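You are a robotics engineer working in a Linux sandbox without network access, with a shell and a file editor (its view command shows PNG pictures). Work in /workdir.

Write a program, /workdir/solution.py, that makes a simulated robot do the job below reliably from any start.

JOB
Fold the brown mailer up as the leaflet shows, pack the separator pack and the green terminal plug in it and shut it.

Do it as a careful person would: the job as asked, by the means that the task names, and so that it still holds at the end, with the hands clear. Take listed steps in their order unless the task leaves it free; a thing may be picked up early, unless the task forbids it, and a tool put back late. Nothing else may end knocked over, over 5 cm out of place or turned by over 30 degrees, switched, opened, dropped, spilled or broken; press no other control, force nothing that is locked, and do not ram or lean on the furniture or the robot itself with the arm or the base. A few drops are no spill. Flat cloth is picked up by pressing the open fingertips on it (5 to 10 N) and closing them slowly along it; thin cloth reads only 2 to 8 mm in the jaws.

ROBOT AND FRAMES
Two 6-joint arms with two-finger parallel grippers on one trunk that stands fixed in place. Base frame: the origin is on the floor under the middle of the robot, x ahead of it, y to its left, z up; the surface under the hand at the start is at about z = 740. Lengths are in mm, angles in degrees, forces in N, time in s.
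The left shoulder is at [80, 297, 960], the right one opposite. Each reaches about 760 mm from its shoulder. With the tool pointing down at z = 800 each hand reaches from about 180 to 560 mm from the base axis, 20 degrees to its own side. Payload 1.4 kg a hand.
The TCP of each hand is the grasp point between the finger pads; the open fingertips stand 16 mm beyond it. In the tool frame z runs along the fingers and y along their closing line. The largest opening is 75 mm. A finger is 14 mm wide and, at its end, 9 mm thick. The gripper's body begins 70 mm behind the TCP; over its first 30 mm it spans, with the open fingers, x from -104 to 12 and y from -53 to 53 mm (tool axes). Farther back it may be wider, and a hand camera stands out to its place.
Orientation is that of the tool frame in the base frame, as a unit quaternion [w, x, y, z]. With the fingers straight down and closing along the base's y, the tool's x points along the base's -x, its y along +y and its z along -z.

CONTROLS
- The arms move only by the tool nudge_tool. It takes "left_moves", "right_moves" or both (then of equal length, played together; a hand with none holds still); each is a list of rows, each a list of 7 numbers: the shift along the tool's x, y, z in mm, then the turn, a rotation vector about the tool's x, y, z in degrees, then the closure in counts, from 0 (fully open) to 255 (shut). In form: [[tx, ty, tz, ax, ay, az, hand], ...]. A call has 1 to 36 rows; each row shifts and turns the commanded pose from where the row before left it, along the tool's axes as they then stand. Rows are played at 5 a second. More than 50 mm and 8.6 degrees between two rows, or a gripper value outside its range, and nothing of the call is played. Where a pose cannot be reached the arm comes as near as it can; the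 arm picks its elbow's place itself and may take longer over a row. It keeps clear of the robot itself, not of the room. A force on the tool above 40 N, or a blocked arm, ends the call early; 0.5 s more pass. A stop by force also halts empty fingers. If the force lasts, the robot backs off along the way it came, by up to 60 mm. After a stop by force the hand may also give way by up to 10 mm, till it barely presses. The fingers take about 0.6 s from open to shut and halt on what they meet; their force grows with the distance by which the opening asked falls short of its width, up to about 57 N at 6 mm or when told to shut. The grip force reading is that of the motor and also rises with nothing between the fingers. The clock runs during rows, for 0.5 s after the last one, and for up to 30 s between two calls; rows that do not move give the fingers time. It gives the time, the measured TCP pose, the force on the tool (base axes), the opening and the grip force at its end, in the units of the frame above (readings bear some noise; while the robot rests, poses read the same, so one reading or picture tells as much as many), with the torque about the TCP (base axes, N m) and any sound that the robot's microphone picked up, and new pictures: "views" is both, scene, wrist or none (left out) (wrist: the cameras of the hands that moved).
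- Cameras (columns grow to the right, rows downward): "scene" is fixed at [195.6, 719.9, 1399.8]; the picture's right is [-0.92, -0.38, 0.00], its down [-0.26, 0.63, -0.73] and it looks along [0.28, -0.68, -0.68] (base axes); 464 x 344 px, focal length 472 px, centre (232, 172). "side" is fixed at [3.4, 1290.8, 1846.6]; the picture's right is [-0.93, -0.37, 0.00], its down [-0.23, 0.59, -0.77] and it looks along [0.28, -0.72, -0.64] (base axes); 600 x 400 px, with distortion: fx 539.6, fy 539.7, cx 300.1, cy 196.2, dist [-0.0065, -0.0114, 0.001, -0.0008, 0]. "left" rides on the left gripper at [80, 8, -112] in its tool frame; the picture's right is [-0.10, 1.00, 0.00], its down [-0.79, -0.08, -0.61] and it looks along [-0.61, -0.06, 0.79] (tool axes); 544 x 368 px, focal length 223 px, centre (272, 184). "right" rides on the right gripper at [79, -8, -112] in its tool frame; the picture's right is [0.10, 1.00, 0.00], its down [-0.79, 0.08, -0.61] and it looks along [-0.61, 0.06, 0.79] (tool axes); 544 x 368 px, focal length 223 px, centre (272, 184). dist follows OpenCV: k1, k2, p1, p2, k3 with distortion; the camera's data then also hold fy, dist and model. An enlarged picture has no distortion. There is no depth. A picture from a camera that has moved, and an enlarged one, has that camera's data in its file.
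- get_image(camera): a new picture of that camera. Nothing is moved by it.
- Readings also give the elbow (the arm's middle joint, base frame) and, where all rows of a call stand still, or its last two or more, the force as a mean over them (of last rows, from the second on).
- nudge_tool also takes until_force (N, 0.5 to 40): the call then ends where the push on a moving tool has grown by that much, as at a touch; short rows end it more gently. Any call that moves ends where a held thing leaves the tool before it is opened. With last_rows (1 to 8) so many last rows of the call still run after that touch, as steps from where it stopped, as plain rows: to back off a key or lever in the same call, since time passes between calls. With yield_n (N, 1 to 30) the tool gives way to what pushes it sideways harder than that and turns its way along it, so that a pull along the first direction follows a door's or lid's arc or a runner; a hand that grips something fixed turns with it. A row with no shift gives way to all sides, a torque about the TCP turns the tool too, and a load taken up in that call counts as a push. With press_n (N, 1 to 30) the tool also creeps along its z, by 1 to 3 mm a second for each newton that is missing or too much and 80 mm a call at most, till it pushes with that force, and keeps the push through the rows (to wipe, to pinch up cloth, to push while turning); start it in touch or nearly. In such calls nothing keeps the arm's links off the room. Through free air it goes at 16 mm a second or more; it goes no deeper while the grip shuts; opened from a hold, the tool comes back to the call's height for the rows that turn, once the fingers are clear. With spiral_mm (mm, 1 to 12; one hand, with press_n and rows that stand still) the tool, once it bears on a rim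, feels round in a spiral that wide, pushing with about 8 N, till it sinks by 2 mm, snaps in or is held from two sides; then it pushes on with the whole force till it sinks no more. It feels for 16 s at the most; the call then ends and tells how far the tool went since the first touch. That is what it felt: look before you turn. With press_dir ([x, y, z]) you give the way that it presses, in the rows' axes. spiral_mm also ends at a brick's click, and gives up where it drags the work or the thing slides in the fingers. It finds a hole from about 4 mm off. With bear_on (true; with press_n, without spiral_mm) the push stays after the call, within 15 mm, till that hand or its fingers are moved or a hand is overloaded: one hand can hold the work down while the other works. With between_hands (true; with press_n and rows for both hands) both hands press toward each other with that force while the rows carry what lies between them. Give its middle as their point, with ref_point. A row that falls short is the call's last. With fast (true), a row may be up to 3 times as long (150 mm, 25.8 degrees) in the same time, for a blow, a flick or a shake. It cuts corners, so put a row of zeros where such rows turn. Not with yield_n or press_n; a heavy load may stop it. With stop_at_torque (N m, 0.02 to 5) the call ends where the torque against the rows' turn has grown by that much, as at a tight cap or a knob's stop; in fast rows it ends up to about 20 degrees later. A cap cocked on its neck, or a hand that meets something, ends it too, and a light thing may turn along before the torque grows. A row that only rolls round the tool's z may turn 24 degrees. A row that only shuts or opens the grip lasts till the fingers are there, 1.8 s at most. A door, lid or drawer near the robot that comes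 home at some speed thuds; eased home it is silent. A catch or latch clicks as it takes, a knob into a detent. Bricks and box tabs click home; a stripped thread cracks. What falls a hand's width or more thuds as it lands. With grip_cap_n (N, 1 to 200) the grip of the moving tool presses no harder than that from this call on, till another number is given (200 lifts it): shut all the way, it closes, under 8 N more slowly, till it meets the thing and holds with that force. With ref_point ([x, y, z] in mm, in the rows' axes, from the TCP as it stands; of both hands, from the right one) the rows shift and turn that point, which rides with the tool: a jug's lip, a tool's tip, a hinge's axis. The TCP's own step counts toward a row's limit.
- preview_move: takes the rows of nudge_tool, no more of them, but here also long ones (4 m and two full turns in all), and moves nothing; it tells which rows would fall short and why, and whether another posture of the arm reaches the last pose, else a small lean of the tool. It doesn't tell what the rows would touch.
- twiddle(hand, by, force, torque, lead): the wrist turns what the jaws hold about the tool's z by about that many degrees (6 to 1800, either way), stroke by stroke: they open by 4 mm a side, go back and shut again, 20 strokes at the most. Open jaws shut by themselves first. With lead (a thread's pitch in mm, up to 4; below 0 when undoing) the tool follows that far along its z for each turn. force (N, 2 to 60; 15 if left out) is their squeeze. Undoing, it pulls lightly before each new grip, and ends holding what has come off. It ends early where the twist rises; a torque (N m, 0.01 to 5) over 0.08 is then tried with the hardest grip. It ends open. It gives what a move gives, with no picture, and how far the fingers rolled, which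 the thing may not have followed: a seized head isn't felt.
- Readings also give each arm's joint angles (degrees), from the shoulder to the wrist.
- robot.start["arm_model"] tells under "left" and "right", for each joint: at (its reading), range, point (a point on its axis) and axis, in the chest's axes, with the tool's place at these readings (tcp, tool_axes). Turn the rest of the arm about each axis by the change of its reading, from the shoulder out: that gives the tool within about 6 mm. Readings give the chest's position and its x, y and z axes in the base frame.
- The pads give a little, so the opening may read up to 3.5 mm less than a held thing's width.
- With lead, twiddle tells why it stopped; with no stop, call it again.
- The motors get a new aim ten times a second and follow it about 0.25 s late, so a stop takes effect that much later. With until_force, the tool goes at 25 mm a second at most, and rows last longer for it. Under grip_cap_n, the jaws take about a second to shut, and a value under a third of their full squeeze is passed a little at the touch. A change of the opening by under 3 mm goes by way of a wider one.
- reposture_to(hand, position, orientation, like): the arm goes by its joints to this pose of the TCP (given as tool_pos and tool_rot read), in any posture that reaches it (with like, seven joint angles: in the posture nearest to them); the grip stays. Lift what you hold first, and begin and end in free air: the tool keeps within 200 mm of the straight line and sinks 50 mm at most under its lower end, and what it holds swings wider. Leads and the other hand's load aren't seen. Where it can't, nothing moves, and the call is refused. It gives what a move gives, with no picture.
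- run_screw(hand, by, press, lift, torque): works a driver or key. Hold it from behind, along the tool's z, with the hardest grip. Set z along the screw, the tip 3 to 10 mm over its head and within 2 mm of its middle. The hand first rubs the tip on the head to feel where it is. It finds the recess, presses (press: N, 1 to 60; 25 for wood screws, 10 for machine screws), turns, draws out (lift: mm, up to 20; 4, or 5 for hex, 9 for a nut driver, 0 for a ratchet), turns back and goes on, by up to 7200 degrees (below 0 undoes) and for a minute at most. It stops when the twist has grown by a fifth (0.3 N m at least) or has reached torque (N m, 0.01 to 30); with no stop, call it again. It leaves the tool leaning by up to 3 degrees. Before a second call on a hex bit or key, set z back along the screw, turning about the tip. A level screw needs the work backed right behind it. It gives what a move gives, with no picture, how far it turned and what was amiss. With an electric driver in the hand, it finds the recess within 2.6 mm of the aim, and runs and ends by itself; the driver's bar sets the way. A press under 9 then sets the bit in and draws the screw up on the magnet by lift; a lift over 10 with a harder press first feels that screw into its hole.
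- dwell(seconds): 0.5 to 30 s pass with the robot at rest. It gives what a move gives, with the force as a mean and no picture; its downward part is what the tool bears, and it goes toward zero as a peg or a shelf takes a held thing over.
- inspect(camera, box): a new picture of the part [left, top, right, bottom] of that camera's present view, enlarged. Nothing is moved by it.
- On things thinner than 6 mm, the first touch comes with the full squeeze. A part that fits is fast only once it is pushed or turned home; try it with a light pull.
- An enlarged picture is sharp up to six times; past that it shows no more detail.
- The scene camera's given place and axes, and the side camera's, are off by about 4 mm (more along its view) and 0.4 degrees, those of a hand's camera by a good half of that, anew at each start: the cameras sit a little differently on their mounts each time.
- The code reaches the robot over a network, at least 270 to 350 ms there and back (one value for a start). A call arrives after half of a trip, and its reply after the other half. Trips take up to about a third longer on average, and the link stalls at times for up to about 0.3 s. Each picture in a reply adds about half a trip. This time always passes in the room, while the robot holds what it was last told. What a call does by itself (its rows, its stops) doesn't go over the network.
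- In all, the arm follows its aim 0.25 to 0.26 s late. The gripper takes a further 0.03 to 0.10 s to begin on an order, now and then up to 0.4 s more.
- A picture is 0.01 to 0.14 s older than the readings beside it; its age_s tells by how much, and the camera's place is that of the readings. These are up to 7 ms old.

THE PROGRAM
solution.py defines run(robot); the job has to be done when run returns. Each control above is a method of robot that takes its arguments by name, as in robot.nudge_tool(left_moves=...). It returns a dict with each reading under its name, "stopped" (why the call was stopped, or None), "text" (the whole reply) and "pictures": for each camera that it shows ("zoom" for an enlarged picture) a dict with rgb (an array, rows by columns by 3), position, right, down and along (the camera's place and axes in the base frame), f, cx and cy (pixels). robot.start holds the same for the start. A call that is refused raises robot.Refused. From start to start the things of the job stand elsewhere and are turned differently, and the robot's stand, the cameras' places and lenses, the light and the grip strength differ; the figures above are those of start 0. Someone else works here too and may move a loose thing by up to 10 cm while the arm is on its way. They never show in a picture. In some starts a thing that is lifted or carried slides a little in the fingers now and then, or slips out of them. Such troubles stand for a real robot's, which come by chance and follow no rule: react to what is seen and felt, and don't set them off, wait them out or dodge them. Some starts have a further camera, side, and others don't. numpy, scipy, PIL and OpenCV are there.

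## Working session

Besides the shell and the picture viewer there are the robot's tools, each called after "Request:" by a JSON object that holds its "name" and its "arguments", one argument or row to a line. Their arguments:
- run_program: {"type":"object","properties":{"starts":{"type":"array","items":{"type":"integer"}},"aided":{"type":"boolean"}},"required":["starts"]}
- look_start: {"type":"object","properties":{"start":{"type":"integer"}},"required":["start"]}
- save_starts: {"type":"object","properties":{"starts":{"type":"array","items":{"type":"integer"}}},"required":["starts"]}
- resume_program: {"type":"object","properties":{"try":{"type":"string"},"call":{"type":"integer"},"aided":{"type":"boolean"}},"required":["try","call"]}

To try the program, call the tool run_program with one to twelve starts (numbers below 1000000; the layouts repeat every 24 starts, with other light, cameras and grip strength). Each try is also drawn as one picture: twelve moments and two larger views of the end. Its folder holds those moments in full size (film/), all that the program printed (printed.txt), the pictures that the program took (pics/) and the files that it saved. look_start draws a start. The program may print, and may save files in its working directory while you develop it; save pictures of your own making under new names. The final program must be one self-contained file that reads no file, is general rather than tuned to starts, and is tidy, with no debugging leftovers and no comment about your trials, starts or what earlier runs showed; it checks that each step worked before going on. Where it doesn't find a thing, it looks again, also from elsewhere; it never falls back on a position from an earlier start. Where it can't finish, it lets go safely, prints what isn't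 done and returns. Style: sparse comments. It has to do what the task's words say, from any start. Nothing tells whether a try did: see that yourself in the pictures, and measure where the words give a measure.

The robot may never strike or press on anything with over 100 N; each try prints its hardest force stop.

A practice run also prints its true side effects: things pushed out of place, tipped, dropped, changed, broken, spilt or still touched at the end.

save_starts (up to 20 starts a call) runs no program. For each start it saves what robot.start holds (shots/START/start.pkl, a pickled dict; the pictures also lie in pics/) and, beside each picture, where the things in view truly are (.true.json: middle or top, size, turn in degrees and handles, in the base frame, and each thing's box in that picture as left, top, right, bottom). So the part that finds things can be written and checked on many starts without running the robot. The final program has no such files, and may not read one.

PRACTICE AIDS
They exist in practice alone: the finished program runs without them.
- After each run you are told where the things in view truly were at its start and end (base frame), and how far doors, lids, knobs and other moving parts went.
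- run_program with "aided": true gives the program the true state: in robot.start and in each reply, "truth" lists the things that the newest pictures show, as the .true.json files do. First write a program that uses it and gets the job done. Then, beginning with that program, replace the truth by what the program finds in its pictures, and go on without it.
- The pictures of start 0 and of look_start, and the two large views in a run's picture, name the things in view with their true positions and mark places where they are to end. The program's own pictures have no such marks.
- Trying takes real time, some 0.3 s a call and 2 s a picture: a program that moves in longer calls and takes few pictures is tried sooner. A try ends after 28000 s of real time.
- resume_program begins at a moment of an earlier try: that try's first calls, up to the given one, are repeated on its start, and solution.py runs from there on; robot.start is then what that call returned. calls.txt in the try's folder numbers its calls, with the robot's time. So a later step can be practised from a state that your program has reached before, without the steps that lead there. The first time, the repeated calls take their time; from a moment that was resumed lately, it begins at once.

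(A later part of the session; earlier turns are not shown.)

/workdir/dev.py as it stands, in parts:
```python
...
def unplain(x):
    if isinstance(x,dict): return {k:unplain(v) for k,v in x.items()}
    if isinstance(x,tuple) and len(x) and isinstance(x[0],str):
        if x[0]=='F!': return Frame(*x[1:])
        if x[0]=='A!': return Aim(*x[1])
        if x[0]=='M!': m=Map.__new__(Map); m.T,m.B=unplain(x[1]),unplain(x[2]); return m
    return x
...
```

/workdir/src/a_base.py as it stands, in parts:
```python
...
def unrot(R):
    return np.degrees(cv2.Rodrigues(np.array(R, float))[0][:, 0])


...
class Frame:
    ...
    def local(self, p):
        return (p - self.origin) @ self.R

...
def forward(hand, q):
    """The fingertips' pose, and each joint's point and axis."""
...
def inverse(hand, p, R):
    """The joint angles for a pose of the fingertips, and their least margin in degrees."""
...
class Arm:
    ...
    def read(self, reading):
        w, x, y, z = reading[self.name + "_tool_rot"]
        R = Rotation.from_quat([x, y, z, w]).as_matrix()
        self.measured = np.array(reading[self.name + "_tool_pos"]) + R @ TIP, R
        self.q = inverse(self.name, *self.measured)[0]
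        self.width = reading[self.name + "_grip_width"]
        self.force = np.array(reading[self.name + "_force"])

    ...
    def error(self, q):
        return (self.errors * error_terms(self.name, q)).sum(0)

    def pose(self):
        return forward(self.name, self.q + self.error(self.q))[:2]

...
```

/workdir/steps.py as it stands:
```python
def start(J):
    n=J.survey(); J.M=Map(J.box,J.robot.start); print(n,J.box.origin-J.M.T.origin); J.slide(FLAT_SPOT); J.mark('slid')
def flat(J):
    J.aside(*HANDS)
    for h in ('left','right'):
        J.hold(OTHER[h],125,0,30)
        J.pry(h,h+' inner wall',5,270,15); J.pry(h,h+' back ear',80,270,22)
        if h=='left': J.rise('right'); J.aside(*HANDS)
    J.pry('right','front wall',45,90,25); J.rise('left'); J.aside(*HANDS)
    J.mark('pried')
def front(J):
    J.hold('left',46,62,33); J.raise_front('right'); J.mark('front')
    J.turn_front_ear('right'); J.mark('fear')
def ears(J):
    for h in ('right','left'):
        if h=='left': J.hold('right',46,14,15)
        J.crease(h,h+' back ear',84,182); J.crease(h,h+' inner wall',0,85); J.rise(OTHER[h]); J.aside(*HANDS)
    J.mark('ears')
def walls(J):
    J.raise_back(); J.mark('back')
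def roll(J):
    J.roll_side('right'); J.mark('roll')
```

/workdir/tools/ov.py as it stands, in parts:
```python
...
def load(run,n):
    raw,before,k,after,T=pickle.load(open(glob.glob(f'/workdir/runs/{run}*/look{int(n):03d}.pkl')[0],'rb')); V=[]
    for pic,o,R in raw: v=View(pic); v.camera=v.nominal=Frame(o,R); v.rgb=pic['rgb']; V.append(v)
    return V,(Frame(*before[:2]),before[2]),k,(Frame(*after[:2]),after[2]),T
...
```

```bash
cd /workdir; cat dev.py; cat tools/dry.py; cat tools/ov.py; cat tools/last.sh; cat /tmp/t.py; ls runs | tail -8; ls runs/049*
```

```text
import sys,pickle,glob,numpy as np
np.set_printoptions(precision=1,suppress=True,linewidth=220)
G={}
for f in sorted(glob.glob('/workdir/src/*.py')): exec(compile(open(f).read(),f,'exec'),globals())
def truth(r): return {t['name'].replace('brown mailer ',''):t for t in r.get('truth',[])}
def short(n): return ''.join(w[0] for w in n.split())
def angles(r):
    T=truth(r); m=T.get('brown mailer',{})
    return str((m.get('centre'),m.get('yaw'),m.get('tilt'))).replace('.0','')+' '+' '.join(f"{short(n)}={t['now']:.0f}" for n,t in sorted(T.items()) if 'now' in t and abs(t['now'])>1.5)
def tframe(r): m=truth(r)['brown mailer']; return Frame([*m['centre'][:2],740],rz(m['yaw']))
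def oldcal(A):
    for h in HANDS:
        x=pickle.load(open(f'/workdir/cal22_{h}.pkl','rb')); e=np.array([x[:6],x[12:18],x[24:30]]); e[0,0]-=e[2,0]*np.radians(20); A[h].recalibrate(e,x[6:12])
def sync(A,h,up=0):
    p,R=A[h].measured; p=p+[0,0,up]; q=Rotation.from_matrix(R).as_quat()
    A.take(A.robot.reposture_to(hand=h,position=list(map(float,p-R@TIP)),orientation=list(map(float,np.roll(q,1))),like=list(A.reply[h+'_joint angles'])))
    A[h].resync(); A[h].command=(p,R)
def show(A,h,F,tag=''):
    p,R=A[h].pose(); a=A[h].aim
    print(tag,h[0],'p',F.local(p),'e',(p-a.p)@F.R,'dR',unrot(R@a.R.T)@F.R,'F',A[h].force@F.R,'w',A[h].width,angles(A.reply))
def proj(pic,P):
    d=np.asarray(P,float)-pic['position']; z=d@pic['along']
    return np.stack([d@pic['right']/z*pic['f']+pic['cx'],d@pic['down']/z*pic['f']+pic['cy']],-1)
def zoom(A,P,r,cam='scene',tag='',start=22):
    pic=pickle.load(open(f'/workdir/shots/{start}/start.pkl','rb'))['pictures'][cam]
    c=proj(pic,P); k=r*pic['f']/((np.array(P)-pic['position'])@pic['along']); H,W=pic['rgb'].shape[:2]
    kx=k*W/H; x=np.clip(c[0],kx,W-kx); y=np.clip(c[1],k,H-k)
    r=A.robot.inspect(camera=cam,box=[int(max(0,x-kx)),int(max(0,y-k)),int(min(W,x+kx)),int(min(H,y+k))])
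    print('  Z',tag,angles(r)); return r
class Counting:
    def __init__(s,r): s._r=r; s.n=0; s.t=0; s.last={}; s.start=r.start; s.Refused=r.Refused
    def __getattr__(s,k):
        f=getattr(s._r,k)
        def g(**a): s.n+=1; return f(**a)
        return g
def heights(r): return ' '.join(f"{short(n)}:{t['handles'][0][2]-741:.0f}" for n,t in sorted(truth(r).items()) if 'handles' in t)
def begin(robot,ups=(0,0)):
    robot=Counting(robot); A=Arms(robot); oldcal(A)
    for h,u in zip(HANDS,ups): sync(A,h,u)
    return robot,A
def see(A,cam='scene'):
    r=A.robot.get_image(camera=cam); return r
class Map:
    def __init__(s,B,r): s.T=tframe(r); s.B=B
    def __call__(s,r):
        F=tframe(r); return Frame(s.B(*s.T.local(F.origin)),s.B.R@s.T.R.T@F.R)
import os,time
class Logging(Counting):
    def __getattr__(s,k):
        f=getattr(s._r,k)
        def g(**a):
            s.n+=1; r=f(**a)
            if 'truth' in r: s.last=r
            if 'time_s' in r: s.t=r['time_s']
            for l in r.get('text','').splitlines():
                if any(w in l.lower() for w in ('sound','heard','click','thud')): print('   SOUND',s.n,l[:100])
            return r
        return g
def est(J): return ' '.join(f"{short(n)}={a:.0f}" for n,a in sorted(J.angles.items()) if abs(a)>1.5)
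class Dev(Job):
    M=None; saved=0
    def views(s,*hands):
        V=[]; s.raw=[]; s.T={}
        for h in hands:
            r=s.robot.get_image(camera=h); V.append(View(r['pictures'][h],s.arms[h])); s.T.update(truth(r))
            s.raw.append((r['pictures'][h],V[-1].camera.origin,V[-1].camera.R))
        return V
    def look(s,*hands,**k):
        before=(s.box.origin,s.box.R,dict(s.angles)); out=Job.look(s,*hands,**k); r={'truth':list(s.T.values())}; e=''
        if s.M and 'brown mailer' in s.T: F=s.M(r); e=f"err{F.local(s.box.origin)[:2]} {wrap(azimuth(s.box.R[:,0])-azimuth(F.R[:,0])):.1f}"
        s.saved+=1; pickle.dump((s.raw,before,k,(s.box.origin,s.box.R,dict(s.angles)),s.T),open(f'look{s.saved:03d}.pkl','wb'))
        print(f'L{s.saved}',''.join(h[0] for h in hands),out and f'{out[0]} {out[1]:.2f}',e,'|',' '.join(f"{short(n)}={s.angles.get(n,0):.0f}" for n in [*k.get('scan',()),*k.get('free',())]),'|',angles(r)); return out
    def find_flat(s,*hands):
        b=s.box; out=Job.find_flat(s,*hands); r={'truth':list(s.T.values())}; e=''
        if s.M and 'brown mailer' in s.T: F=s.M(r); e=f"err{F.local(s.box.origin)[:2]} {wrap(azimuth(s.box.R[:,0])-azimuth(F.R[:,0])):.1f}"
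        print('F',out[0],f'{out[1]:.2f}',e,'pred',s.box.local(b.origin)[:2],f'{azimuth(b.R[:,0]@s.box.R):.0f}','at',s.box.origin[:2],f'{azimuth(s.box.R[:,0]):.0f}'); return out
    def note(s,*a): print('  ',*a,angles(s.robot.last),'w',*[round(s.arms[h].width,1) for h in HANDS])
    def mark(s,name):
        st={k:v for k,v in s.__dict__.items() if k not in('robot','arms','raw','T')}
        pickle.dump((plain(st),plain({h:s.arms[h].__dict__ for h in HANDS}),s.robot.n),open(f'mark_{name}.pkl','wb')); print('MARK',name,'call',s.robot.n,'t',getattr(s.robot,'t',0))
    def restore(s,run,name):
        st,arms,n=pickle.load(open(f'/workdir/runs/{run}/mark_{name}.pkl','rb')); s.__dict__.update(unplain(st)); s.robot.n=n
        for h in HANDS:
            s.arms[h].__dict__.update(unplain(arms[h]))
            if h+'_tool_pos' in s.robot.start: s.arms[h].read(s.robot.start)
def plain(x):
    if isinstance(x,Frame): return ('F!',x.origin,x.R)
    if isinstance(x,Aim): return ('A!',tuple(x))
    if isinstance(x,Map): return ('M!',plain(x.T),plain(x.B))
    if isinstance(x,dict): return {k:plain(v) for k,v in x.items()}
    return x
def unplain(x):
    if isinstance(x,dict): return {k:unplain(v) for k,v in x.items()}
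    if isinstance(x,tuple) and len(x) and isinstance(x[0],str):
        if x[0]=='F!': return Frame(*x[1:])
        if x[0]=='A!': return Aim(*x[1])
        if x[0]=='M!': m=Map.__new__(Map); m.T,m.B=unplain(x[1]),unplain(x[2]); return m
    return x
def devjob(robot):
    J=Dev(Logging(robot)); J.robot.last=robot.start; return J

def guard(J,*stages):
    import traceback
    try:
        for f in stages: f(J)
    except (Trouble,J.robot.Refused) as e:
        print('TROUBLE',str(e)[:300],[f'{f.name}:{f.lineno}' for f in traceback.extract_tb(e.__traceback__)[1:] if f.name not in('play','move','go','g')],'call',J.robot.n,angles(J.robot.last))
    except Exception as e:
        print('BUG',repr(e)[:300],[f'{f.name}:{f.lineno}' for f in traceback.extract_tb(e.__traceback__)[1:]])
exec(open('/workdir/steps.py').read())
def retruth(J):
    "after a resume: take the state from the truth"
    r=J.robot.get_image(camera='scene'); T=truth(r)
    for h in HANDS: T.update(truth(J.robot.get_image(camera=h)))
    r={'truth':list(T.values())}; J.box=J.M(r); J.angles.update({n:t['now'] for n,t in T.items() if 'now' in t}); print('START',angles(r))
exec(open('/workdir/tools/clear.py').read())
class Dry:
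    """kinematic stand-in: follows commands exactly; reports bar / hand-hand / table closeness"""
    class Refused(Exception): pass
    def __init__(s,start=22,verbose=True):
        s.start=pickle.load(open(f'/workdir/shots/{start}/start.pkl','rb')); s.state={}; s.t=0; s.verbose=verbose; s.hook=None; s.n=0; s.min_width=0; s.table=False
        for h in HANDS: a=Arm(h,s.start); s.state[h]=[a.measured[0]-a.measured[1]@TIP,a.measured[1],0]
    def reply(s):
        r={'stopped':None,'text':'','pictures':{},'time_s':s.t}
        for h,(p,R,g) in s.state.items():
            r[h+'_tool_pos']=p; r[h+'_tool_rot']=np.roll(Rotation.from_matrix(R).as_quat(),1); r[h+'_grip_width']=max(75*(1-g/255),s.min_width); r[h+'_force']=[0,0,0]; r[h+'_joint angles']=[0]*7
        return r
    def preview_move(s,**k): s.t+=.35; return {'text':''}
    def dwell(s,seconds): s.t+=seconds; return s.reply()
    def nudge_tool(s,**k):
        n=max(len(k.get(h+'_moves',[])) for h in HANDS); s.t+=n*.2+.85; bad={}; s.n+=1
        for i in range(n):
            for h in HANDS:
                if h+'_moves' in k:
                    r=k[h+'_moves'][i]; p,R,_=s.state[h]; s.state[h]=[p+R@r[:3],R@rot(r[3:6]),r[6]]
            if i%3==0 or i==n-1:
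                aims={h:Aim(p+R@TIP,R,g) for h,(p,R,g) in s.state.items()}; C={h:cloud(h,a) for h,a in aims.items()}
                for h,(X,L) in C.items():
                    low=X[:,2]<872
                    if low.any() and X[low,0].min()<180: bad[h[0]+'BAR']=min(bad.get(h[0]+'BAR',999),X[low,0].min())
                    nt=~np.char.startswith(L,'f0')
                    if X[nt,2].min()<748 and s.table: bad[h[0]+'table']=min(bad.get(h[0]+'table',999),X[nt,2].min()-740)
                    m=inverse(h,aims[h].p,aims[h].R)[1]
                    if m<8: bad[h[0]+'margin']=min(bad.get(h[0]+'margin',99),m)
                    if s.hook: s.hook(h,X,L,bad)
                if np.linalg.norm(aims['left'].p-aims['right'].p)<330:
                    g=HM.gap((C['left'][0][::3],C['left'][1][::3]),(C['right'][0][::3],C['right'][1][::3]))
                    if g[0]<30: key=f'gap {g[1]}-{g[2]}'; bad[key]=min(bad.get(key,99),g[0])
        if bad and s.verbose:
            import traceback; st=[f'{f.name}:{f.lineno}' for f in traceback.extract_stack()[:-1] if f.name not in('play','move','go','g','<module>')]
            print('DRY',st[-2:],{k:round(v) for k,v in bad.items()})
        return s.reply()
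exec(open('/workdir/steps.py').read())
class DryJob(Job):
    def look(s,*h,scan={},free=()):
        for n,(lo,hi) in scan.items(): s.angles[n]=s.angles.get(n,-5)+10 if hi<50 else 52 if hi<70 else 42 if 'inner' in n else 80 if n=='front wall' else 92
        return 200,.9
    def find_flat(s,*h): return 200,.9
    def mark(s,n): print('MARK',n,round(s.robot.t))
def dryjob(B):
    D=Dry(22); J=DryJob(D); J.box=B; return J

def touches(J,lim=3,skip=()):
    def hook(h,X,L,bad):
        Fs=unfold(J.box,J.angles); near=np.linalg.norm(X-J.box.origin,axis=1)<330; X,L=X[near][::2],L[near][::2]
        for n,p in PANELS.items():
            if Fs[n].R[2,2]<.97 and len(X):
                d=panel_dist(X,Fs[n],p.outline); i=np.argmin(d)
                if d[i]<lim: bad[f'{h[0]}:{L[i][:4]}-{short(n)}']=d[i]
    J.robot.hook=hook

def dryrun(B,angles,*stages,setup=None):
    global JOINT_STIFFNESS
    import io,contextlib
    K=JOINT_STIFFNESS.copy()
    for ff in (1,0):
        JOINT_STIFFNESS=K*(1 if ff else 1e6); J=dryjob(B); J.angles=dict(angles); J.robot.verbose=False; J.aside(*HANDS)
        if setup: setup(J)
        J.robot.verbose=True; out=io.StringIO()
        if not ff: touches(J)
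        with contextlib.redirect_stdout(out):
            try:
                for f in stages: f(J)
            except Trouble as e:
                import traceback; print('TROUBLE',e,[f'{f.name}:{f.lineno}' for f in traceback.extract_tb(e.__traceback__)[1:] if f.name not in('play','move','go','g')])
        last=None
        for l in out.getvalue().splitlines():
            if l.startswith('DRY'):
                d=eval(l[l.index('{'):]); d={k:v for k,v in d.items() if ('BAR' in k or 'margin' in k)==bool(ff) and not ':f0' in k and (not k.startswith('gap') or v<22)}
                if d and d!=last: print(l[:l.index('{')],d)
                last=d
            elif not ff or 'TROUBLE' in l: print(l)
    JOINT_STIFFNESS=K
# overlay of saved looks: ov.py run n n n ...
exec(open('/workdir/dev.py').read())
def load(run,n):
    raw,before,k,after,T=pickle.load(open(glob.glob(f'/workdir/runs/{run}*/look{int(n):03d}.pkl')[0],'rb')); V=[]
    for pic,o,R in raw: v=View(pic); v.camera=v.nominal=Frame(o,R); v.rgb=pic['rgb']; V.append(v)
    return V,(Frame(*before[:2]),before[2]),k,(Frame(*after[:2]),after[2]),T
def overlay(v,box,ang,sc=1.4,tag=''):
    im=cv2.resize(v.rgb,None,fx=sc,fy=sc,interpolation=cv2.INTER_CUBIC); sh=Shape(box,ang)
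    n,px,nr,ol=sh.edges(v); m=match(v,sh,3); ok=set(m[0][np.abs(misfit(v,sh,m))<1.4])
    for i,p,o in zip(n,px,ol): cv2.circle(im,tuple(((p+.5)*sc).astype(int)),1,((0,120,255),(0,200,0),(255,255,0))[o] if i in ok else (255,0,0),-1)
    cv2.putText(im,str(tag),(5,20),0,.7,(255,0,0),2); return im
def grid(ims,cols=2):
    while len(ims)%cols: ims.append(ims[0]*0)
    cv2.imwrite('/workdir/view/a.png',np.vstack([np.hstack(ims[i:i+cols]) for i in range(0,len(ims),cols)])[...,::-1])
def relook(run,n,M=None,shift=(0,0,0),**kw):
    V,b,k,a,T=load(run,n); J=Job.__new__(Job); J.box,J.angles=b[0].sub(*shift),b[1]; J.views=lambda *h:V; k={**k,**kw}; out=J.look(**k); e=''; r={'truth':list(T.values())}
    if M and 'brown mailer' in T: F=M(r); e=f"err{F.local(J.box.origin)[:2]} {wrap(azimuth(J.box.R[:,0])-azimuth(F.R[:,0])):.1f}"
    print(n,out[0],f'{out[1]:.2f}',e,' '.join(f"{short(n)}={J.angles.get(n,0):.1f}/{T.get(n,{}).get('now','?')}" for n in [*k.get('scan',()),*k.get('free',())])); return V,J
def mapof(run): return unplain(pickle.load(open(glob.glob(f'/workdir/runs/{run}*/mark_*.pkl')[0],'rb'))[0])['M']
if __name__=='__main__' and len(sys.argv)>2:
    ims=[]
    for n in sys.argv[2:]:
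        V,b,k,a,T=load(sys.argv[1],n); track(V,*a); ims+=[overlay(v,*a,tag=n) for v in V]
    grid(ims)
#!/bin/bash
# montage of the last run's pictures: last.sh cols scale [skip] [count]
cd /workdir; d=${D:-$(ls -d runs/*|tail -1)}; python3 tools/mont.py view/a.png ${1:-4} ${2:-1} $(ls $d/pics/*.png | grep -v /000_ | tail -n +${3:-1} | head -${4:-16}); date +%T
exec(open('/workdir/tools/dry.py').read())
dryrun(WORLD.sub(344,0,-90),{},flat,setup=lambda J:setattr(J.robot,'min_width',66))
044_start22
045_start1
045_start17
045_start8
046_start22
047_start22
048_start22
049_start22
calls.txt
film
film.png
look001.pkl
look002.pkl
look003.pkl
look004.pkl
look005.pkl
look006.pkl
look007.pkl
look008.pkl
look009.pkl
look010.pkl
look011.pkl
look012.pkl
look013.pkl
look014.pkl
look015.pkl
look016.pkl
look017.pkl
look018.pkl
look019.pkl
look020.pkl
look021.pkl
look022.pkl
look023.pkl
look024.pkl
look025.pkl
look026.pkl
look027.pkl
look028.pkl
mark_fear.pkl
mark_front.pkl
mark_pried.pkl
pics
printed.txt
solution.py
```

```bash
cd /workdir; cat src/c_vision.py src/c_wpush.py
```

```text
# ---------------------------------------------------------------- seeing

class View:
    """A picture, the pose of its camera, and its colours measured against the table's."""

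    def __init__(self, picture, arm=None):
        self.f, self.centre = picture["f"], np.array([picture["cx"], picture["cy"]]) - 0.5
        self.camera = Frame(picture["position"], np.array([picture[k] for k in ("right", "down", "along")]).T)
        self.size = np.array(picture["rgb"].shape[1::-1])
        r, g, b = np.log(cv2.GaussianBlur(picture["rgb"].astype(np.float32), (0, 0), 0.7) + 10).transpose(2, 0, 1)
        light, warm, green = (r + g + b) / 3, r - b, g - (r + b) / 2
        bright = light > np.percentile(light, 70)
        table = bright & (warm <= np.percentile(warm[bright], 40))
        self.light, self.warm, self.green = (c - np.median(c[table]) for c in (light, warm, green))
        self.card = (self.warm > 0.27) & (self.green < 0.12 + 0.15 * self.warm)
        self.bare = (np.abs(self.warm) < 0.2) & (self.light > -0.7)
        if arm:
            p, R = arm.measured
            self.hand, self.q, self.terms = arm.name, arm.q, error_terms(arm.name, arm.q)
            self.mount = Frame((self.camera.origin - p) @ R, R.T @ self.camera.R)
            self.camera = self.placed(arm.errors, arm.camera_error)
        self.nominal = self.camera

    def placed(self, errors, camera_error):
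        p, R = forward(self.hand, self.q + (errors * self.terms).sum(0))[:2]
        return Frame(p + R @ (self.mount.origin + camera_error[:3]), R @ rot(camera_error[3:]) @ self.mount.R)

    def project(self, points, camera=None):
        d = (camera or self.camera).local(points)
        return d[..., :2] / np.maximum(d[..., 2:], 1) * self.f + self.centre

    def rays(self, pixels):
        return np.c_[(pixels - self.centre) / self.f, np.ones(len(pixels))] @ self.camera.R.T

    def shows(self, pixels, border=2):
        return ((pixels >= border) & (pixels < self.size - 1 - border)).all(-1)

    def sample(self, image, pixels):
        return map_coordinates(image.astype(np.float32), [pixels[..., 1], pixels[..., 0]], order=1, mode="nearest")


def edge_samples():
    """Points along the panels' edges and along the slots and slits: owner, place, tangent, whether in a slit."""
    samples, names = [], list(PANELS)
    for i, panel in enumerate(PANELS.values()):
        corners = np.array([(x, y, 0) for x, y in panel.outline])
        for a, b in zip(corners, np.roll(corners, -1, 0)):
            length = np.linalg.norm(b - a)
            for t in np.linspace(0, 1, int(length / 4) + 2)[1:-1] if length > 7 else ():
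                p = a + (b - a) * t
                if abs(p[0]) < 208 or not 15 < abs(p[1]) < 41:
                    samples.append((i, p, (b - a) / length, False))
    for hand, s in SIDE.items():
        for end, k in (("front", -1), ("back", 1)):
            samples += [(0, (s * 81.2, k * y, 0), (0, 1, 0), True) for y in range(21, 37, 3)]
            samples += [(names.index(f"{hand} {end} ear"), (s * x, k * 54.7, 0), (1, 0, 0), True) for x in range(90, 128, 4)]
    return map(np.array, zip(*samples))


def panel_masks():
    masks = np.zeros((len(PANELS), 600, 600), np.uint8)
    for mask, panel in zip(masks, PANELS.values()):
        cv2.fillPoly(mask, [np.round((np.array(panel.outline) + 300) * 16).astype(np.int32)], 1, shift=4)
    return masks.astype(bool)


EDGE_OWNER, EDGE_POINTS, EDGE_TANGENTS, EDGE_SLIT = edge_samples()
INNER, OUTLINE, SLIT = range(3)
MASKS = panel_masks()


class Shape:
    """The mailer at a pose with its hinges at given angles."""

    def __init__(self, frame, angles):
        frames = unfold(frame, angles)
        self.origins, self.axes = (np.array([getattr(frames[n], k) for n in PANELS]) for k in ("origin", "R"))
        self.points = self.origins[EDGE_OWNER] + np.einsum("nij,nj->ni", self.axes[EDGE_OWNER], EDGE_POINTS)

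    def hit(self, view, pixels):
        """The nearest panel at each pixel, or -1."""
        start = np.einsum("pi,pij->pj", view.camera.origin - self.origins, self.axes)[:, None]
        way = view.rays(pixels) @ self.axes
        depth = -start[..., 2] / np.where(way[..., 2] == 0, 1e-9, way[..., 2])
        x, y = np.clip(start[..., :2] + way[..., :2] * depth[..., None] + 300.5, 0, 599).astype(int).transpose(2, 0, 1)
        depth = np.where(MASKS[np.arange(len(PANELS))[:, None], y, x] & (depth > 0), depth, np.inf)
        return np.where(np.isfinite(depth.min(0)), depth.argmin(0), -1)

    def edges(self, view):
        """The edge samples in sight: their numbers, pixels, outward normals and kinds."""
        pixels = view.project(self.points)
        along = view.project(self.points + np.einsum("nij,nj->ni", self.axes[EDGE_OWNER], EDGE_TANGENTS)) - pixels
        normals = along[:, ::-1] * [1, -1] / (np.linalg.norm(along, axis=1, keepdims=True) + 1e-9)
        ahead, behind = (self.hit(view, pixels + s * normals) for s in (2.5, -2.5))
        normals[ahead == EDGE_OWNER] *= -1
        beyond = np.where(ahead == EDGE_OWNER, behind, ahead)
        far = self.hit(view, pixels + 5 * normals)
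        level = np.abs((self.axes[beyond, :, 2] * self.axes[EDGE_OWNER, :, 2]).sum(1))
        outline = (beyond < 0) & (far < 0)
        edge = ((ahead == EDGE_OWNER) != (behind == EDGE_OWNER)) & (outline | (beyond >= 0) & (level < 0.85))
        slit = ((ahead == EDGE_OWNER) | (behind == EDGE_OWNER)) & (beyond >= 0) & (level > 0.998)
        seen = np.where(EDGE_SLIT, slit, edge) & view.shows(pixels)
        return np.flatnonzero(seen), pixels[seen], normals[seen], np.where(EDGE_SLIT, SLIT, outline)[seen]


def find_edges(view, pixels, normals, kinds, reach):
    """Looks along each normal for the edge; gives its offset in pixels and its strength, 1 for a plain one."""
    s = np.arange(-reach - 4.5, reach + 4.6, 0.5)
    line = pixels[:, None] + normals[:, None] * s[:, None]
    light, warm = view.sample(view.light, line), view.sample(view.warm, line)
    inside, outside, tone = np.s_[:, 4:-14], np.s_[:, 14:-4], warm + light / 2
    rise, fade = light[outside] - light[inside], warm[inside] - warm[outside]
    on_table = (light[outside] > -1) & (rise > 0) & (warm[inside] > 0.27) & (warm[outside] < 0.3)
    on_card = np.minimum(warm[inside], warm[outside]) > 0.27
    banks = np.minimum(tone[:, :-18], tone[:, 18:])
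    dip = (banks - tone[:, 9:-9]) * (np.minimum(warm[:, :-18], warm[:, 18:]) > 0.27)
    strength = np.choose(kinds[:, None], [np.abs(rise) * on_card / 0.12, np.clip(fade, 0, 0.5) * on_table / 0.2, dip / 0.1])
    rows, best = np.arange(len(pixels)), np.argmax(strength * (1 - 0.3 * np.abs(s[9:-9]) / max(reach, 3)), 1)
    window = rows[:, None], best[:, None] + np.arange(18)
    step = np.diff(light)[window] * np.where(kinds == OUTLINE, 1, np.sign(rise[rows, best]))[:, None] * (np.abs(np.arange(18) - 8.5) < 5)
    hollow = banks[rows, best, None] - (tone[:, 1:] + tone[:, :-1])[window] / 2
    weight = np.maximum(np.where(kinds[:, None] == SLIT, hollow, step), 0) ** 2 + 1e-9
    return (weight * (s[window[1]] + 0.25)).sum(1) / weight.sum(1), strength[rows, best]


def carried_by(hinges):
    """Which edge samples move with any of these hinges."""
    moving = set(hinges)
    for name, panel in PANELS.items():
        if panel.parent in moving:
            moving.add(name)
    return np.array([name in moving for name in PANELS])[EDGE_OWNER]


def match(view, shape, reach, unsure=()):
    numbers, pixels, normals, kinds = shape.edges(view)
    offset, strength = find_edges(view, pixels, normals, kinds, reach)
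    found = (strength > 1) & ~carried_by(unsure)[numbers] & ((kinds != INNER) | (reach < 6))
    return numbers[found], (pixels + normals * offset[:, None])[found], normals[found]


def misfit(view, shape, matched, camera=None):
    numbers, pixels, normals = matched
    return ((view.project(shape.points[numbers], camera) - pixels) * normals).sum(1)


def find_blank(views):
    """The flat blank's frame, from a plan of the table that all views add to."""
    cell = 4
    x, y = np.meshgrid(np.arange(-100, 900, cell), np.arange(-560, 560, cell))
    grid = np.dstack([x, y, np.full(x.shape, TABLE)])
    plan, seen = np.zeros(x.shape, np.float32), np.ones(x.shape, np.float32)
    for view in views:
        pixels = view.project(grid)
        vote = view.sample(view.card.astype(np.float32) - view.bare, pixels) * view.shows(pixels)
        plan, seen = plan + vote, seen + np.abs(vote)
    blank = MASKS.any(0).astype(np.uint8)
    stencil = cv2.resize(2 * blank.astype(np.float32) - cv2.dilate(blank, np.ones((45, 45))), None, fx=1 / cell, fy=1 / cell, interpolation=cv2.INTER_AREA)
    middle, best = 300 / cell - 0.5, (-np.inf,)
    for turn in range(-180, 180, 4):
        turned = cv2.warpAffine(stencil, cv2.getRotationMatrix2D((middle, middle), -turn, 1), stencil.shape)
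        _, score, _, (i, j) = cv2.minMaxLoc(cv2.matchTemplate(plan / seen, turned, cv2.TM_CCORR))
        best = max(best, (score / np.abs(stencil).sum(), x[0, i] + middle * cell, y[j, 0] + middle * cell, turn))
    return WORLD.sub(*best[1:]), best[0]


def moved(frame, x):
    return Frame(frame.origin + x[:3], rot(x[3:6]) @ frame.R)


def refine(residuals, x, scale, rounds=2):
    """Robust least squares from x, with x itself as the residuals of the prior; gives the covariance too."""
    for _ in range(rounds):
        r = residuals(x)
        J = np.array([residuals(x + d) - r for d in np.eye(len(x)) * 1e-3]).T * 1e3
        step = np.zeros(len(x))
        for _ in range(5):
            weighted = J.T / (1 + ((r + J @ step) / scale) ** 2)
            covariance = np.linalg.inv(weighted @ J + np.eye(len(x)))
            step = -covariance @ (weighted @ r + x)
        x = x + step
    return x, covariance


def resect(view, shape):
    """Where the camera must be to see the shape as it does, and how firmly each direction is known."""
    start, x, spread = view.camera, np.zeros(6), 30
    for reach in (30, 20, 12, 6, 4, 3):
        matched = match(view, shape, reach)
        x, covariance = refine(lambda x: misfit(view, shape, matched, moved(start, x * spread)), x, reach / 6)
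        view.camera = moved(start, x * spread)
    close = np.abs(misfit(view, shape, matched)) < 1
    found, view.camera = view.camera, start
    return (found, covariance * spread ** 2 * 0.6) if close.sum() > max(45, 0.7 * len(close)) else None


def calibrate(arms, views, blank):
    """Fits the joints' errors, the cameras' mounts and the blank's pose to views of the flat blank."""
    spread = np.r_[[3.0] * 6, [1.0] * 6, [2.0] * 6, [2.0] * 3, [0.25] * 3]
    floor, sights = np.diag([0.7, 0.7, 0.7, 0.2, 0.2, 0.2]) ** 2, []
    for view in views:
        found = resect(view, Shape(blank, {}))
        if found:
            sights.append((view, found[0], np.linalg.cholesky(np.linalg.inv(found[1] + floor)).T))

    def unpack(x):
        parts = {h: (p[:18].reshape(3, 6), p[18:]) for h, p in zip(HANDS, x[3:].reshape(2, -1) * spread)}
        return blank.sub(*x[:3] * 30), parts

    def residuals(x):
        frame, parts = unpack(x)
        out = np.zeros((len(sights), 6))
        for row, (view, seen, weight) in zip(out, sights):
            camera = view.placed(*parts[view.hand])
            row[:] = weight @ np.r_[blank(*frame.local(camera.origin)) - seen.origin, unrot(blank.R @ frame.R.T @ camera.R @ seen.R.T)]
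        return out.ravel()

    x = np.zeros(3 + 2 * len(spread))
    for scale in (50, 10, 4):
        x = refine(residuals, x, scale, 1)[0]
    frame, parts = unpack(x)
    for hand, (errors, camera_error) in parts.items():
        arms[hand].recalibrate(errors, camera_error)
    for view in views:
        view.camera = view.nominal = view.placed(*parts[view.hand])
    good = np.linalg.norm(residuals(x).reshape(-1, 6), axis=1) < 7
    return frame, {h: int(sum(ok and s[0].hand == h for ok, s in zip(good, sights))) for h in HANDS}


def track(views, frame, angles, free=(), unsure=(), reaches=(5, 3), spread=15):
    """Refines the mailer's pose, the free hinges' angles and the cameras; gives how many edges fit, and their share."""
    x = np.zeros(3 + len(free) + 6 * len(views))
    starts = [view.nominal for view in views]

    def state(x):
        turned = {name: angles.get(name, 0) + 10 * a for name, a in zip(free, x[3:])}
        return frame.sub(*x[:3] * [spread, spread, spread / 2]), {**angles, **turned}

    def cameras(x):
        for start, e in zip(starts, x[3 + len(free):].reshape(-1, 6)):
            Q, arm = rot(0.4 * e[3:]), 130 * start.R[:, 2]
            yield Frame(start.origin + 1.2 * e[:3] + arm - Q @ arm, Q @ start.R)

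    def residuals(x):
        shape = Shape(*state(x))
        return np.concatenate([misfit(view, shape, m, c) for view, m, c in zip(views, matches, cameras(x))]) / 2

    for reach in reaches:
        matches = [match(view, Shape(*state(x)), reach, unsure) for view in views]
        x = refine(residuals, x, reach / 8)[0]
        for view, camera in zip(views, cameras(x)):
            view.camera = camera
    close = np.abs(residuals(x)) < 0.7
    return *state(x), int(close.sum()), close.mean() if len(close) else 0


def evidence(views, shape, hinge):
    """How well the pictures bear out the edges that move with this hinge."""
    wanted, score = carried_by([hinge]), 0
    for view in views:
        numbers, pixels, normals, kinds = shape.edges(view)
        hand = view.sample(view.warm + view.light, pixels - 3 * normals) < -0.9
        keep = wanted[numbers] & (kinds != SLIT) & ~hand
        offset, strength = find_edges(view, pixels[keep], normals[keep], kinds[keep], 1.5)
        score += (np.clip(strength / 1.6, 0, 1) * (np.abs(offset) < 2) - 0.4).sum()
    return score

# ---------------------------------------------------------------- sliding the flat blank

FRICTION_CENTRE, FRICTION_RADIUS = 70j, 140.0
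BLANK_HULL = np.array([complex(x, y) for x, y in both_halves([(133, -113), (211, -50), (211, 50), (130, 195), (65, 272)])])
Shove = namedtuple("Shove", "place out shifts turns")


def make_shoves():
    """Strokes of a fingertip in a corner of the blank, and how the blank follows; points are complex numbers."""
    shoves = []
    for s in (1, -1):
        for x, y, out, cone in ((138.5, -60, -45, 56), (138.5, 60, 45, 56), (79.5, 220, 50, 50), (215, 0, 0, 24),
                                (50, -119, -90, 24), (190, -56, -90, 24), (190, 56, 90, 24), (135.5, 177, 0, 20)):
            place, away = complex(s * x, y), complex(s * cos(out), sin(out))
            for off in np.linspace(-cone, cone, 1 + 2 * round(cone / 14)):
                push, arm = -away * np.exp(1j * np.radians(off)), place - FRICTION_CENTRE
                spin = (arm.conjugate() * push).imag / FRICTION_RADIUS ** 2 + 1e-9
                pole = FRICTION_CENTRE + 1j * push / spin
                for length in (8, 15, 25, 40, 60, 85, 120, 170):
                    turns = np.exp(1j * np.linspace(0, 1, 7) * np.sign(spin) * length / abs(place - pole))
                    if length < 100 or cone > 40:
                        shoves.append(Shove(place, away, pole * (1 - turns), turns))
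    return shoves


SHOVES = make_shoves()


def planar(frame):
    return complex(*frame.origin[:2]), complex(*frame.R[:2, 0])


def reach_cost(hand, points):
    r = np.abs(points - complex(*FOOT[hand][:2]))
    return np.where((points.real > 240) & (r > 220) & (r < 570), np.maximum(r - 400, 0) / 15, np.inf).max(-1)


def plan_shove(box, goal, keep_off=(), beam=40):
    """The first of a few strokes that bring the blank nearest to the goal, and the hand for it."""
    places, shifts, turns = (np.array([getattr(s, k) for s in SHOVES]) for k in ("place", "shifts", "turns"))
    shifts, turns = shifts[:, ::3], turns[:, ::3]
    effort = 14 + np.abs(shifts[:, -1] + (turns[:, -1] - 1) * places) / 25
    (at, heading), (goal_at, goal_heading) = planar(box), planar(goal)
    far = max((at + heading * BLANK_HULL).real.max(), goal_at.real + 280) + 3
    at, heading, spent, first, best = np.array([at]), np.array([heading]), np.zeros(1), None, (np.inf, None, None)
    for _ in range(5):
        ats, headings = at[:, None, None] + heading[:, None, None] * shifts, heading[:, None, None] * turns
        reach = np.array([reach_cost(h, ats + headings * places[:, None]) for h in HANDS])
        hull = ats[..., 1:, None] + headings[..., 1:, None] * BLANK_HULL
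        centre = ats[..., -1] + headings[..., -1] * FRICTION_CENTRE
        cost = spent[:, None] + effort + reach.min(0) + 3 * np.maximum(hull.real.max((-1, -2)) - far, 0) + np.maximum(340 - centre.real, 0)
        for thing in keep_off:
            cost += np.maximum(90 - np.abs(hull - thing).min((-1, -2)), 0)
        miss = np.hypot(np.abs(centre - goal_at - goal_heading * FRICTION_CENTRE), 170 * np.angle(headings[..., -1] / goal_heading))
        i, j = np.unravel_index(np.argsort((cost + 1.5 * miss).ravel())[:beam], cost.shape)
        first = [(SHOVES[b], HANDS[reach[:, a, b].argmin()]) if first is None else first[a] for a, b in zip(i, j)]
        at, heading, spent = ats[i, j, -1], headings[i, j, -1], cost[i, j]
        score = spent + 4 * miss[i, j]
        if score.min() < best[0]:
            best = score.min(), *first[score.argmin()]
    return best[1:]


def reaching(hand, p, camera=0, least=0):
    """Fingers down at a point, the camera outward, the hand leaning toward its shoulder as far as it must."""
    side = WORLD.sub(0, 0, -90).side(hand)
    way = (FOOT[hand] - p) @ side.R
    return side.tool(camera, np.clip((np.hypot(*way[:2]) - 450) / 3.2, least, 50), azimuth(way))
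```

```bash
cd /workdir; cat runs/049_start22/printed.txt | cut -c1-220
```

```text
L1 l 176 0.97 err[ 2.1 -0.9] -0.4 | liw=1 | ([353, 0, 741], -88, 0) 
   64.7 ([353, 0, 741], -88, 0) liw=29 lwt=8 w 57.4 74.4
L2 l 191 0.98 err[-0.4  1.1] -0.1 | liw=10 | ([353, 0, 741], -88, 0) liw=8
   61.0 ([353, 0, 741], -88, 0) liw=38 lwt=6 w 56.8 74.4
L3 l 193 0.99 err[-0.3  0.8] -0.1 | liw=17 | ([353, 0, 741], -88, 0) liw=16
   59.7 ([353, 0, 741], -88, 0) liw=51 w 50.4 74.4
L4 l 193 0.99 err[-0.6  0.9] -0.1 | liw=23 | ([353, 0, 741], -88, 0) liw=22
L5 l 169 0.99 err[1.3 0.3] -0.0 | lbe=1 | ([353, 0, 741], -88, 0) liw=22
   63.3 ([354, 0, 741], -88, 0) liw=22 w 39.0 74.4
L6 l 167 0.99 err[-0.2  1.4] 0.2 | lbe=0 | ([354, 0, 741], -88, 0) liw=22
   62.8 ([354, 0, 741], -88, 0) liw=22 w 7.8 74.5
L7 l 172 0.99 err[0.1 1.4] 0.2 | lbe=2 | ([354, 0, 741], -88, 0) liw=22
   62.4 ([354, 0, 741], -88, 0) lbe=42 liw=22 w 53.8 74.5
L8 l 162 0.95 err[-0.2  1.7] 0.2 | lbe=16 | ([354, 0, 741], -88, 0) lbe=16 liw=22
L9 r 178 0.98 err[-1.7  0.8] -0.3 | riw=2 | ([354, 0, 741], -88, 0) lbe=16 liw=22
   64.2 ([354, 0, 741], -88, 0) lbe=16 liw=22 riw=28 rwt=9 w 74.9 59.3
L10 r 178 0.98 err[-0.3  2.3] -0.5 | riw=9 | ([354, 0, 741], -88, 0) lbe=16 liw=22 riw=8
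   62.2 ([354, 0, 741], -88, 0) lbe=16 liw=22 riw=40 rwt=4 w 74.9 56.4
L11 r 186 0.99 err[-0.5  2.6] -0.5 | riw=18 | ([354, 0, 741], -88, 0) lbe=16 liw=22 riw=16
   59.6 ([354, 0, 741], -88, 0) lbe=16 liw=22 riw=50 rwt=2 w 74.9 53.3
L12 r 176 0.98 err[-0.1  2.4] -0.5 | riw=22 | ([354, 0, 741], -88, 0) lbe=16 liw=22 riw=21
L13 r 166 0.98 err[-1.8  1.8] -0.5 | rbe=2 | ([354, 0, 741], -88, 0) lbe=16 liw=22 riw=21
   62.5 ([354, 0, 741], -88, 0) lbe=16 liw=22 rbe=43 riw=21 w 74.9 56.6
L14 r 163 0.98 err[-0.5  3.5] -0.6 | rbe=16 | ([354, 0, 741], -88, 0) lbe=16 liw=22 rbe=17 riw=21
   61.0 ([354, 0, 741], -88, 0) lbe=16 liw=22 rbe=57 riw=21 w 74.9 40.0
L15 r 159 0.98 err[-0.4  3.6] -0.6 | rbe=27 | ([354, 0, 741], -88, 0) lbe=16 liw=22 rbe=28 riw=21
   60.3 ([354, 0, 741], -88, 0) lbe=16 liw=22 rbe=99 riw=21 w 74.9 25.0
L16 r 170 0.93 err[-0.8  4. ] -0.8 | rbe=45 | ([354, 0, 741], -88, 0) lbe=16 liw=22 rbe=54 riw=21
L17 r 179 0.95 err[-3.8  2.1] -0.7 | fw=3 | ([354, 0, 741], -88, 0) lbe=16 liw=22 rbe=54 riw=21
   66.0 ([354, 0, 741], -88, 0) lbe=16 liw=22 rbe=54 riw=21 w 74.9 30.3
L18 r 177 0.94 err[-2.9  2.1] -0.9 | fw=2 | ([354, 0, 741], -88, 0) lbe=16 liw=22 rbe=54 riw=21
   stopped in row 3 (right hand): the force on the tool passed its limit at 40 N (the readings are from after the stop); the commanded pose is now the measured one ([354, 0, 741], -88, 0) lbe=16 liw=22 rbe=54 riw=21 w 74
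L19 r 166 0.95 err[-3.1  1.8] -0.9 | fw=3 | ([355, 0, 741], -88, 0) lbe=16 liw=22 riw=21
   62.5 ([354, 0, 741], -88, 0) lbe=16 liw=22 rbe=54 riw=21 w 74.7 26.0
L20 r 175 0.97 err[-2.9  1.9] -1.2 | fw=2 | ([354, 0, 741], -88, 0) lbe=16 liw=22 rbe=54 riw=21
   63.6 ([353, 1, 741], -89, 0) lbe=16 liw=22 rbe=54 riw=21 w 74.7 12.3
L21 r 172 0.92 err[-1.9  1.3] -0.7 | fw=2 | ([353, 1, 741], -89, 0) lbe=16 liw=22 rbe=54 riw=21
   stopped in row 4 (right hand): the force on the tool passed its limit at 40 N (the readings are from after the stop); the commanded pose is now the measured one ([353, 1, 741], -89, 0) lbe=16 liw=22 rbe=54 riw=21 w 74
L22 r 165 0.96 err[-2.8  1.7] -0.6 | fw=3 | ([354, 1, 741], -89, 0) lbe=16 liw=22 riw=21
   63.3 ([354, 2, 741], -89, 0) lbe=16 liw=22 rbe=54 riw=21 w 74.8 43.9
L23 r 156 0.96 err[-2.2  1.6] -0.9 | fw=3 | ([354, 2, 741], -89, 0) lbe=16 liw=22 rbe=54 riw=21
   63.9 ([355, 3, 741], -90, 0) fw=9 lbe=16 liw=22 rbe=54 riw=21 w 74.8 36.9
L24 r 146 0.91 err[-2.5  1.7] -0.8 | fw=11 | ([355, 3, 741], -90, 0) fw=9 lbe=16 liw=22 rbe=54 riw=21
MARK pried call 381 t 453.9
   over ([379, 19, 741], -89, 0) fw=7 lbe=16 rbe=54 riw=21 w 74.8 74.9
L25 r 204 0.99 err[0.9 2. ] -0.4 | fw=7 | ([379, 19, 741], -89, 0) fw=7 lbe=16 liw=21 riw=21
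MARK front call 397 t 506.7
   over ([379, 19, 741], -89, 0) fw=7 lbe=16 liw=21 w 74.8 0.0
L26 r 249 0.97 err[0.4 1.3] -0.2 | rfe=-1 fw=7 | ([379, 19, 741], -89, 0) fw=7 lbe=16 liw=21 riw=21
MARK fear call 404 t 522.2
L27 r 127 0.85 err[-0.9  2.8] 0.3 | rbe=39 | ([379, 76, 741], -87, 0) fw=7 lbe=16 rbe=41 riw=21
L28 r 114 0.73 err[0.5 2.3] 0.1 | riw=21 | ([372, 111, 741], -93, 0) fw=7 lbe=16 rbe=41 riw=23
TROUBLE right hand would fall short: row 11 (row 11: the arm would meet the other arm; short by 7.0 mm and 1.0 degrees; no clear posture reaches the last pose from here; it does with the tool turned by [0.0, 14.0, 4.0] d
```

View /workdir/runs/049_start22/film.png

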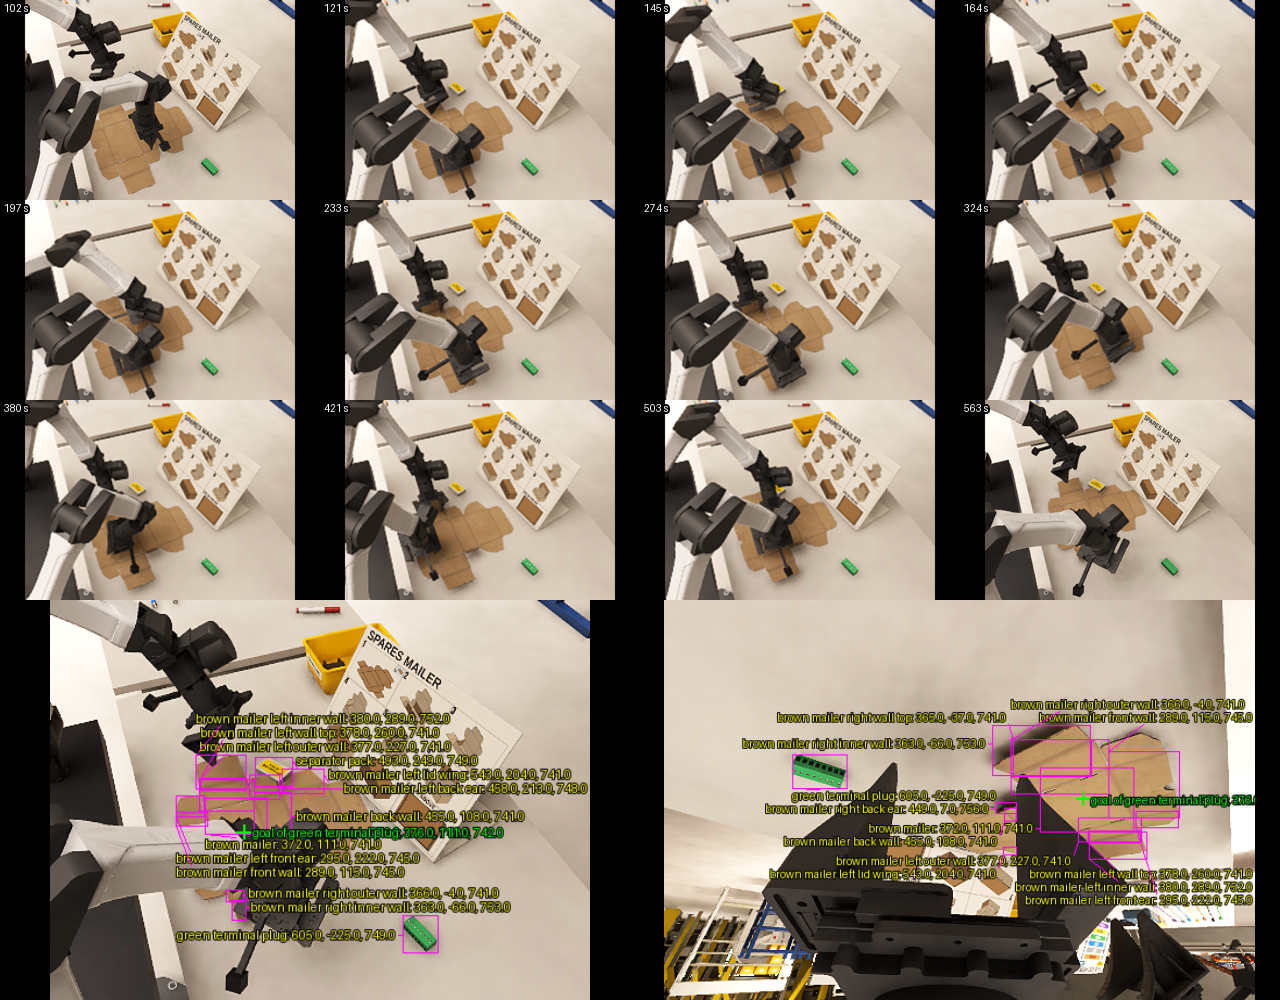

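```bash
cd /workdir; sed -n '378,402p' runs/049_start22/calls.txt | cut -c1-200; ls runs/049_start22/film; python3 tools/ov.py 049 25 27
```

```text
378 448.7 s preview_move
379 450.9 s nudge_tool
380 451.3 s preview_move
381 453.9 s nudge_tool
382 454.2 s preview_move
383 457.0 s nudge_tool
384 457.3 s preview_move
385 460.1 s nudge_tool
386 460.4 s preview_move
387 463.2 s nudge_tool
388 463.6 s preview_move
389 465.3 s nudge_tool
390 465.6 s preview_move
391 467.4 s nudge_tool
392 467.8 s preview_move
393 472.2 s nudge_tool
394 503.0 s dwell
395 503.3 s preview_move
396 506.7 s nudge_tool
397 507.0 s get_image
398 508.4 s preview_move
399 510.4 s nudge_tool
400 510.9 s preview_move
401 517.3 s nudge_tool
402 517.6 s preview_move
00_102s.png
01_121s.png
02_145s.png
03_164s.png
04_197s.png
05_233s.png
06_274s.png
07_324s.png
08_380s.png
09_421s.png
10_503s.png
11_563s.png
```

View /workdir/view/a.png

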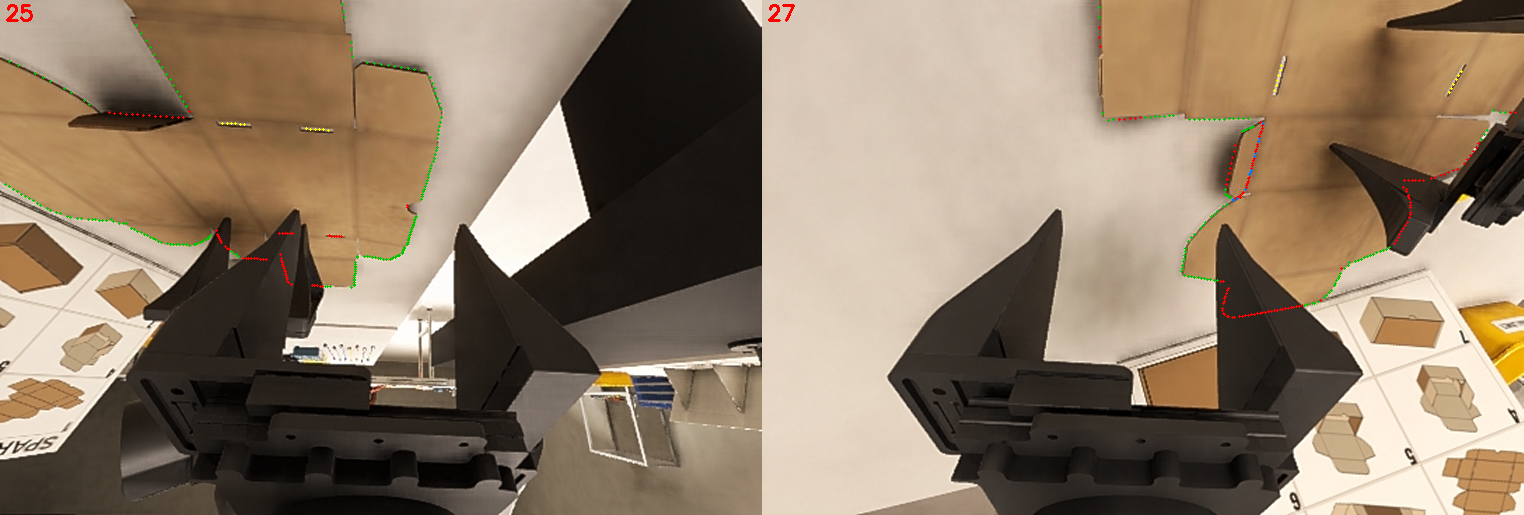

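```bash
cd /workdir; cat > /tmp/a.py <<'E'
exec(open('/workdir/dev.py').read())
for m in ('front','fear'):
    st,arms,n=pickle.load(open(f'runs/049_start22/mark_{m}.pkl','rb')); st=unplain(st); a=Arm.__new__(Arm); a.__dict__.update(unplain(arms['left']))
    B=st['box']; print('aim',B.local(a.aim.p),a.aim.force,'pose',B.local(a.pose()[0]),'F',a.force)
    qc=inverse('left',*a.command)[0]; print(a.q_aim,qc,a.q, B.local(forward('left',qc+a.error(qc))[0]))
    print(a.errors.round(1), unrot(a.pose()[1]@a.aim.R.T)@B.R)
E
python3 /tmp/a.py
```

```text
aim [-32.1  38.6   3. ] [  0.   0. -15.] pose [-37.8  35.4   7.4] F [0.1 1.3 1.1]
[ 27.8  40.8 104.3  17.4  61.6 -56.6] [ 27.8  45.2 106.9  21.6  66.2 -56.6] [ 27.8  39.8 104.2  19.9  62.7 -57.5] [-70.4  -2.3 -40.6]
[[ 1.1  0.9 -0.4  0.3 -0.9 -1.9]
 [ 0.  -0.1  0.2  0.1  0.  -0. ]
 [-1.7  0.1 -0.3 -0.3 -0.6  0.1]] [-0.3  1.6 -0.5]
aim [-31.5  39.4   3. ] [  0.   0. -15.] pose [-37.5  35.6   6.6] F [-0.9 -0.6 -0.1]
[ 27.8  40.8 104.3  17.4  61.6 -56.6] [ 27.8  45.2 106.9  21.6  66.2 -56.6] [ 27.9  39.8 104.4  19.8  62.9 -57.4] [-69.9  -1.3 -40.6]
[[ 1.1  0.9 -0.4  0.3 -0.9 -1.9]
 [ 0.  -0.1  0.2  0.1  0.  -0. ]
 [-1.7  0.1 -0.3 -0.3 -0.6  0.1]] [-0.3  1.8 -0.4]
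```

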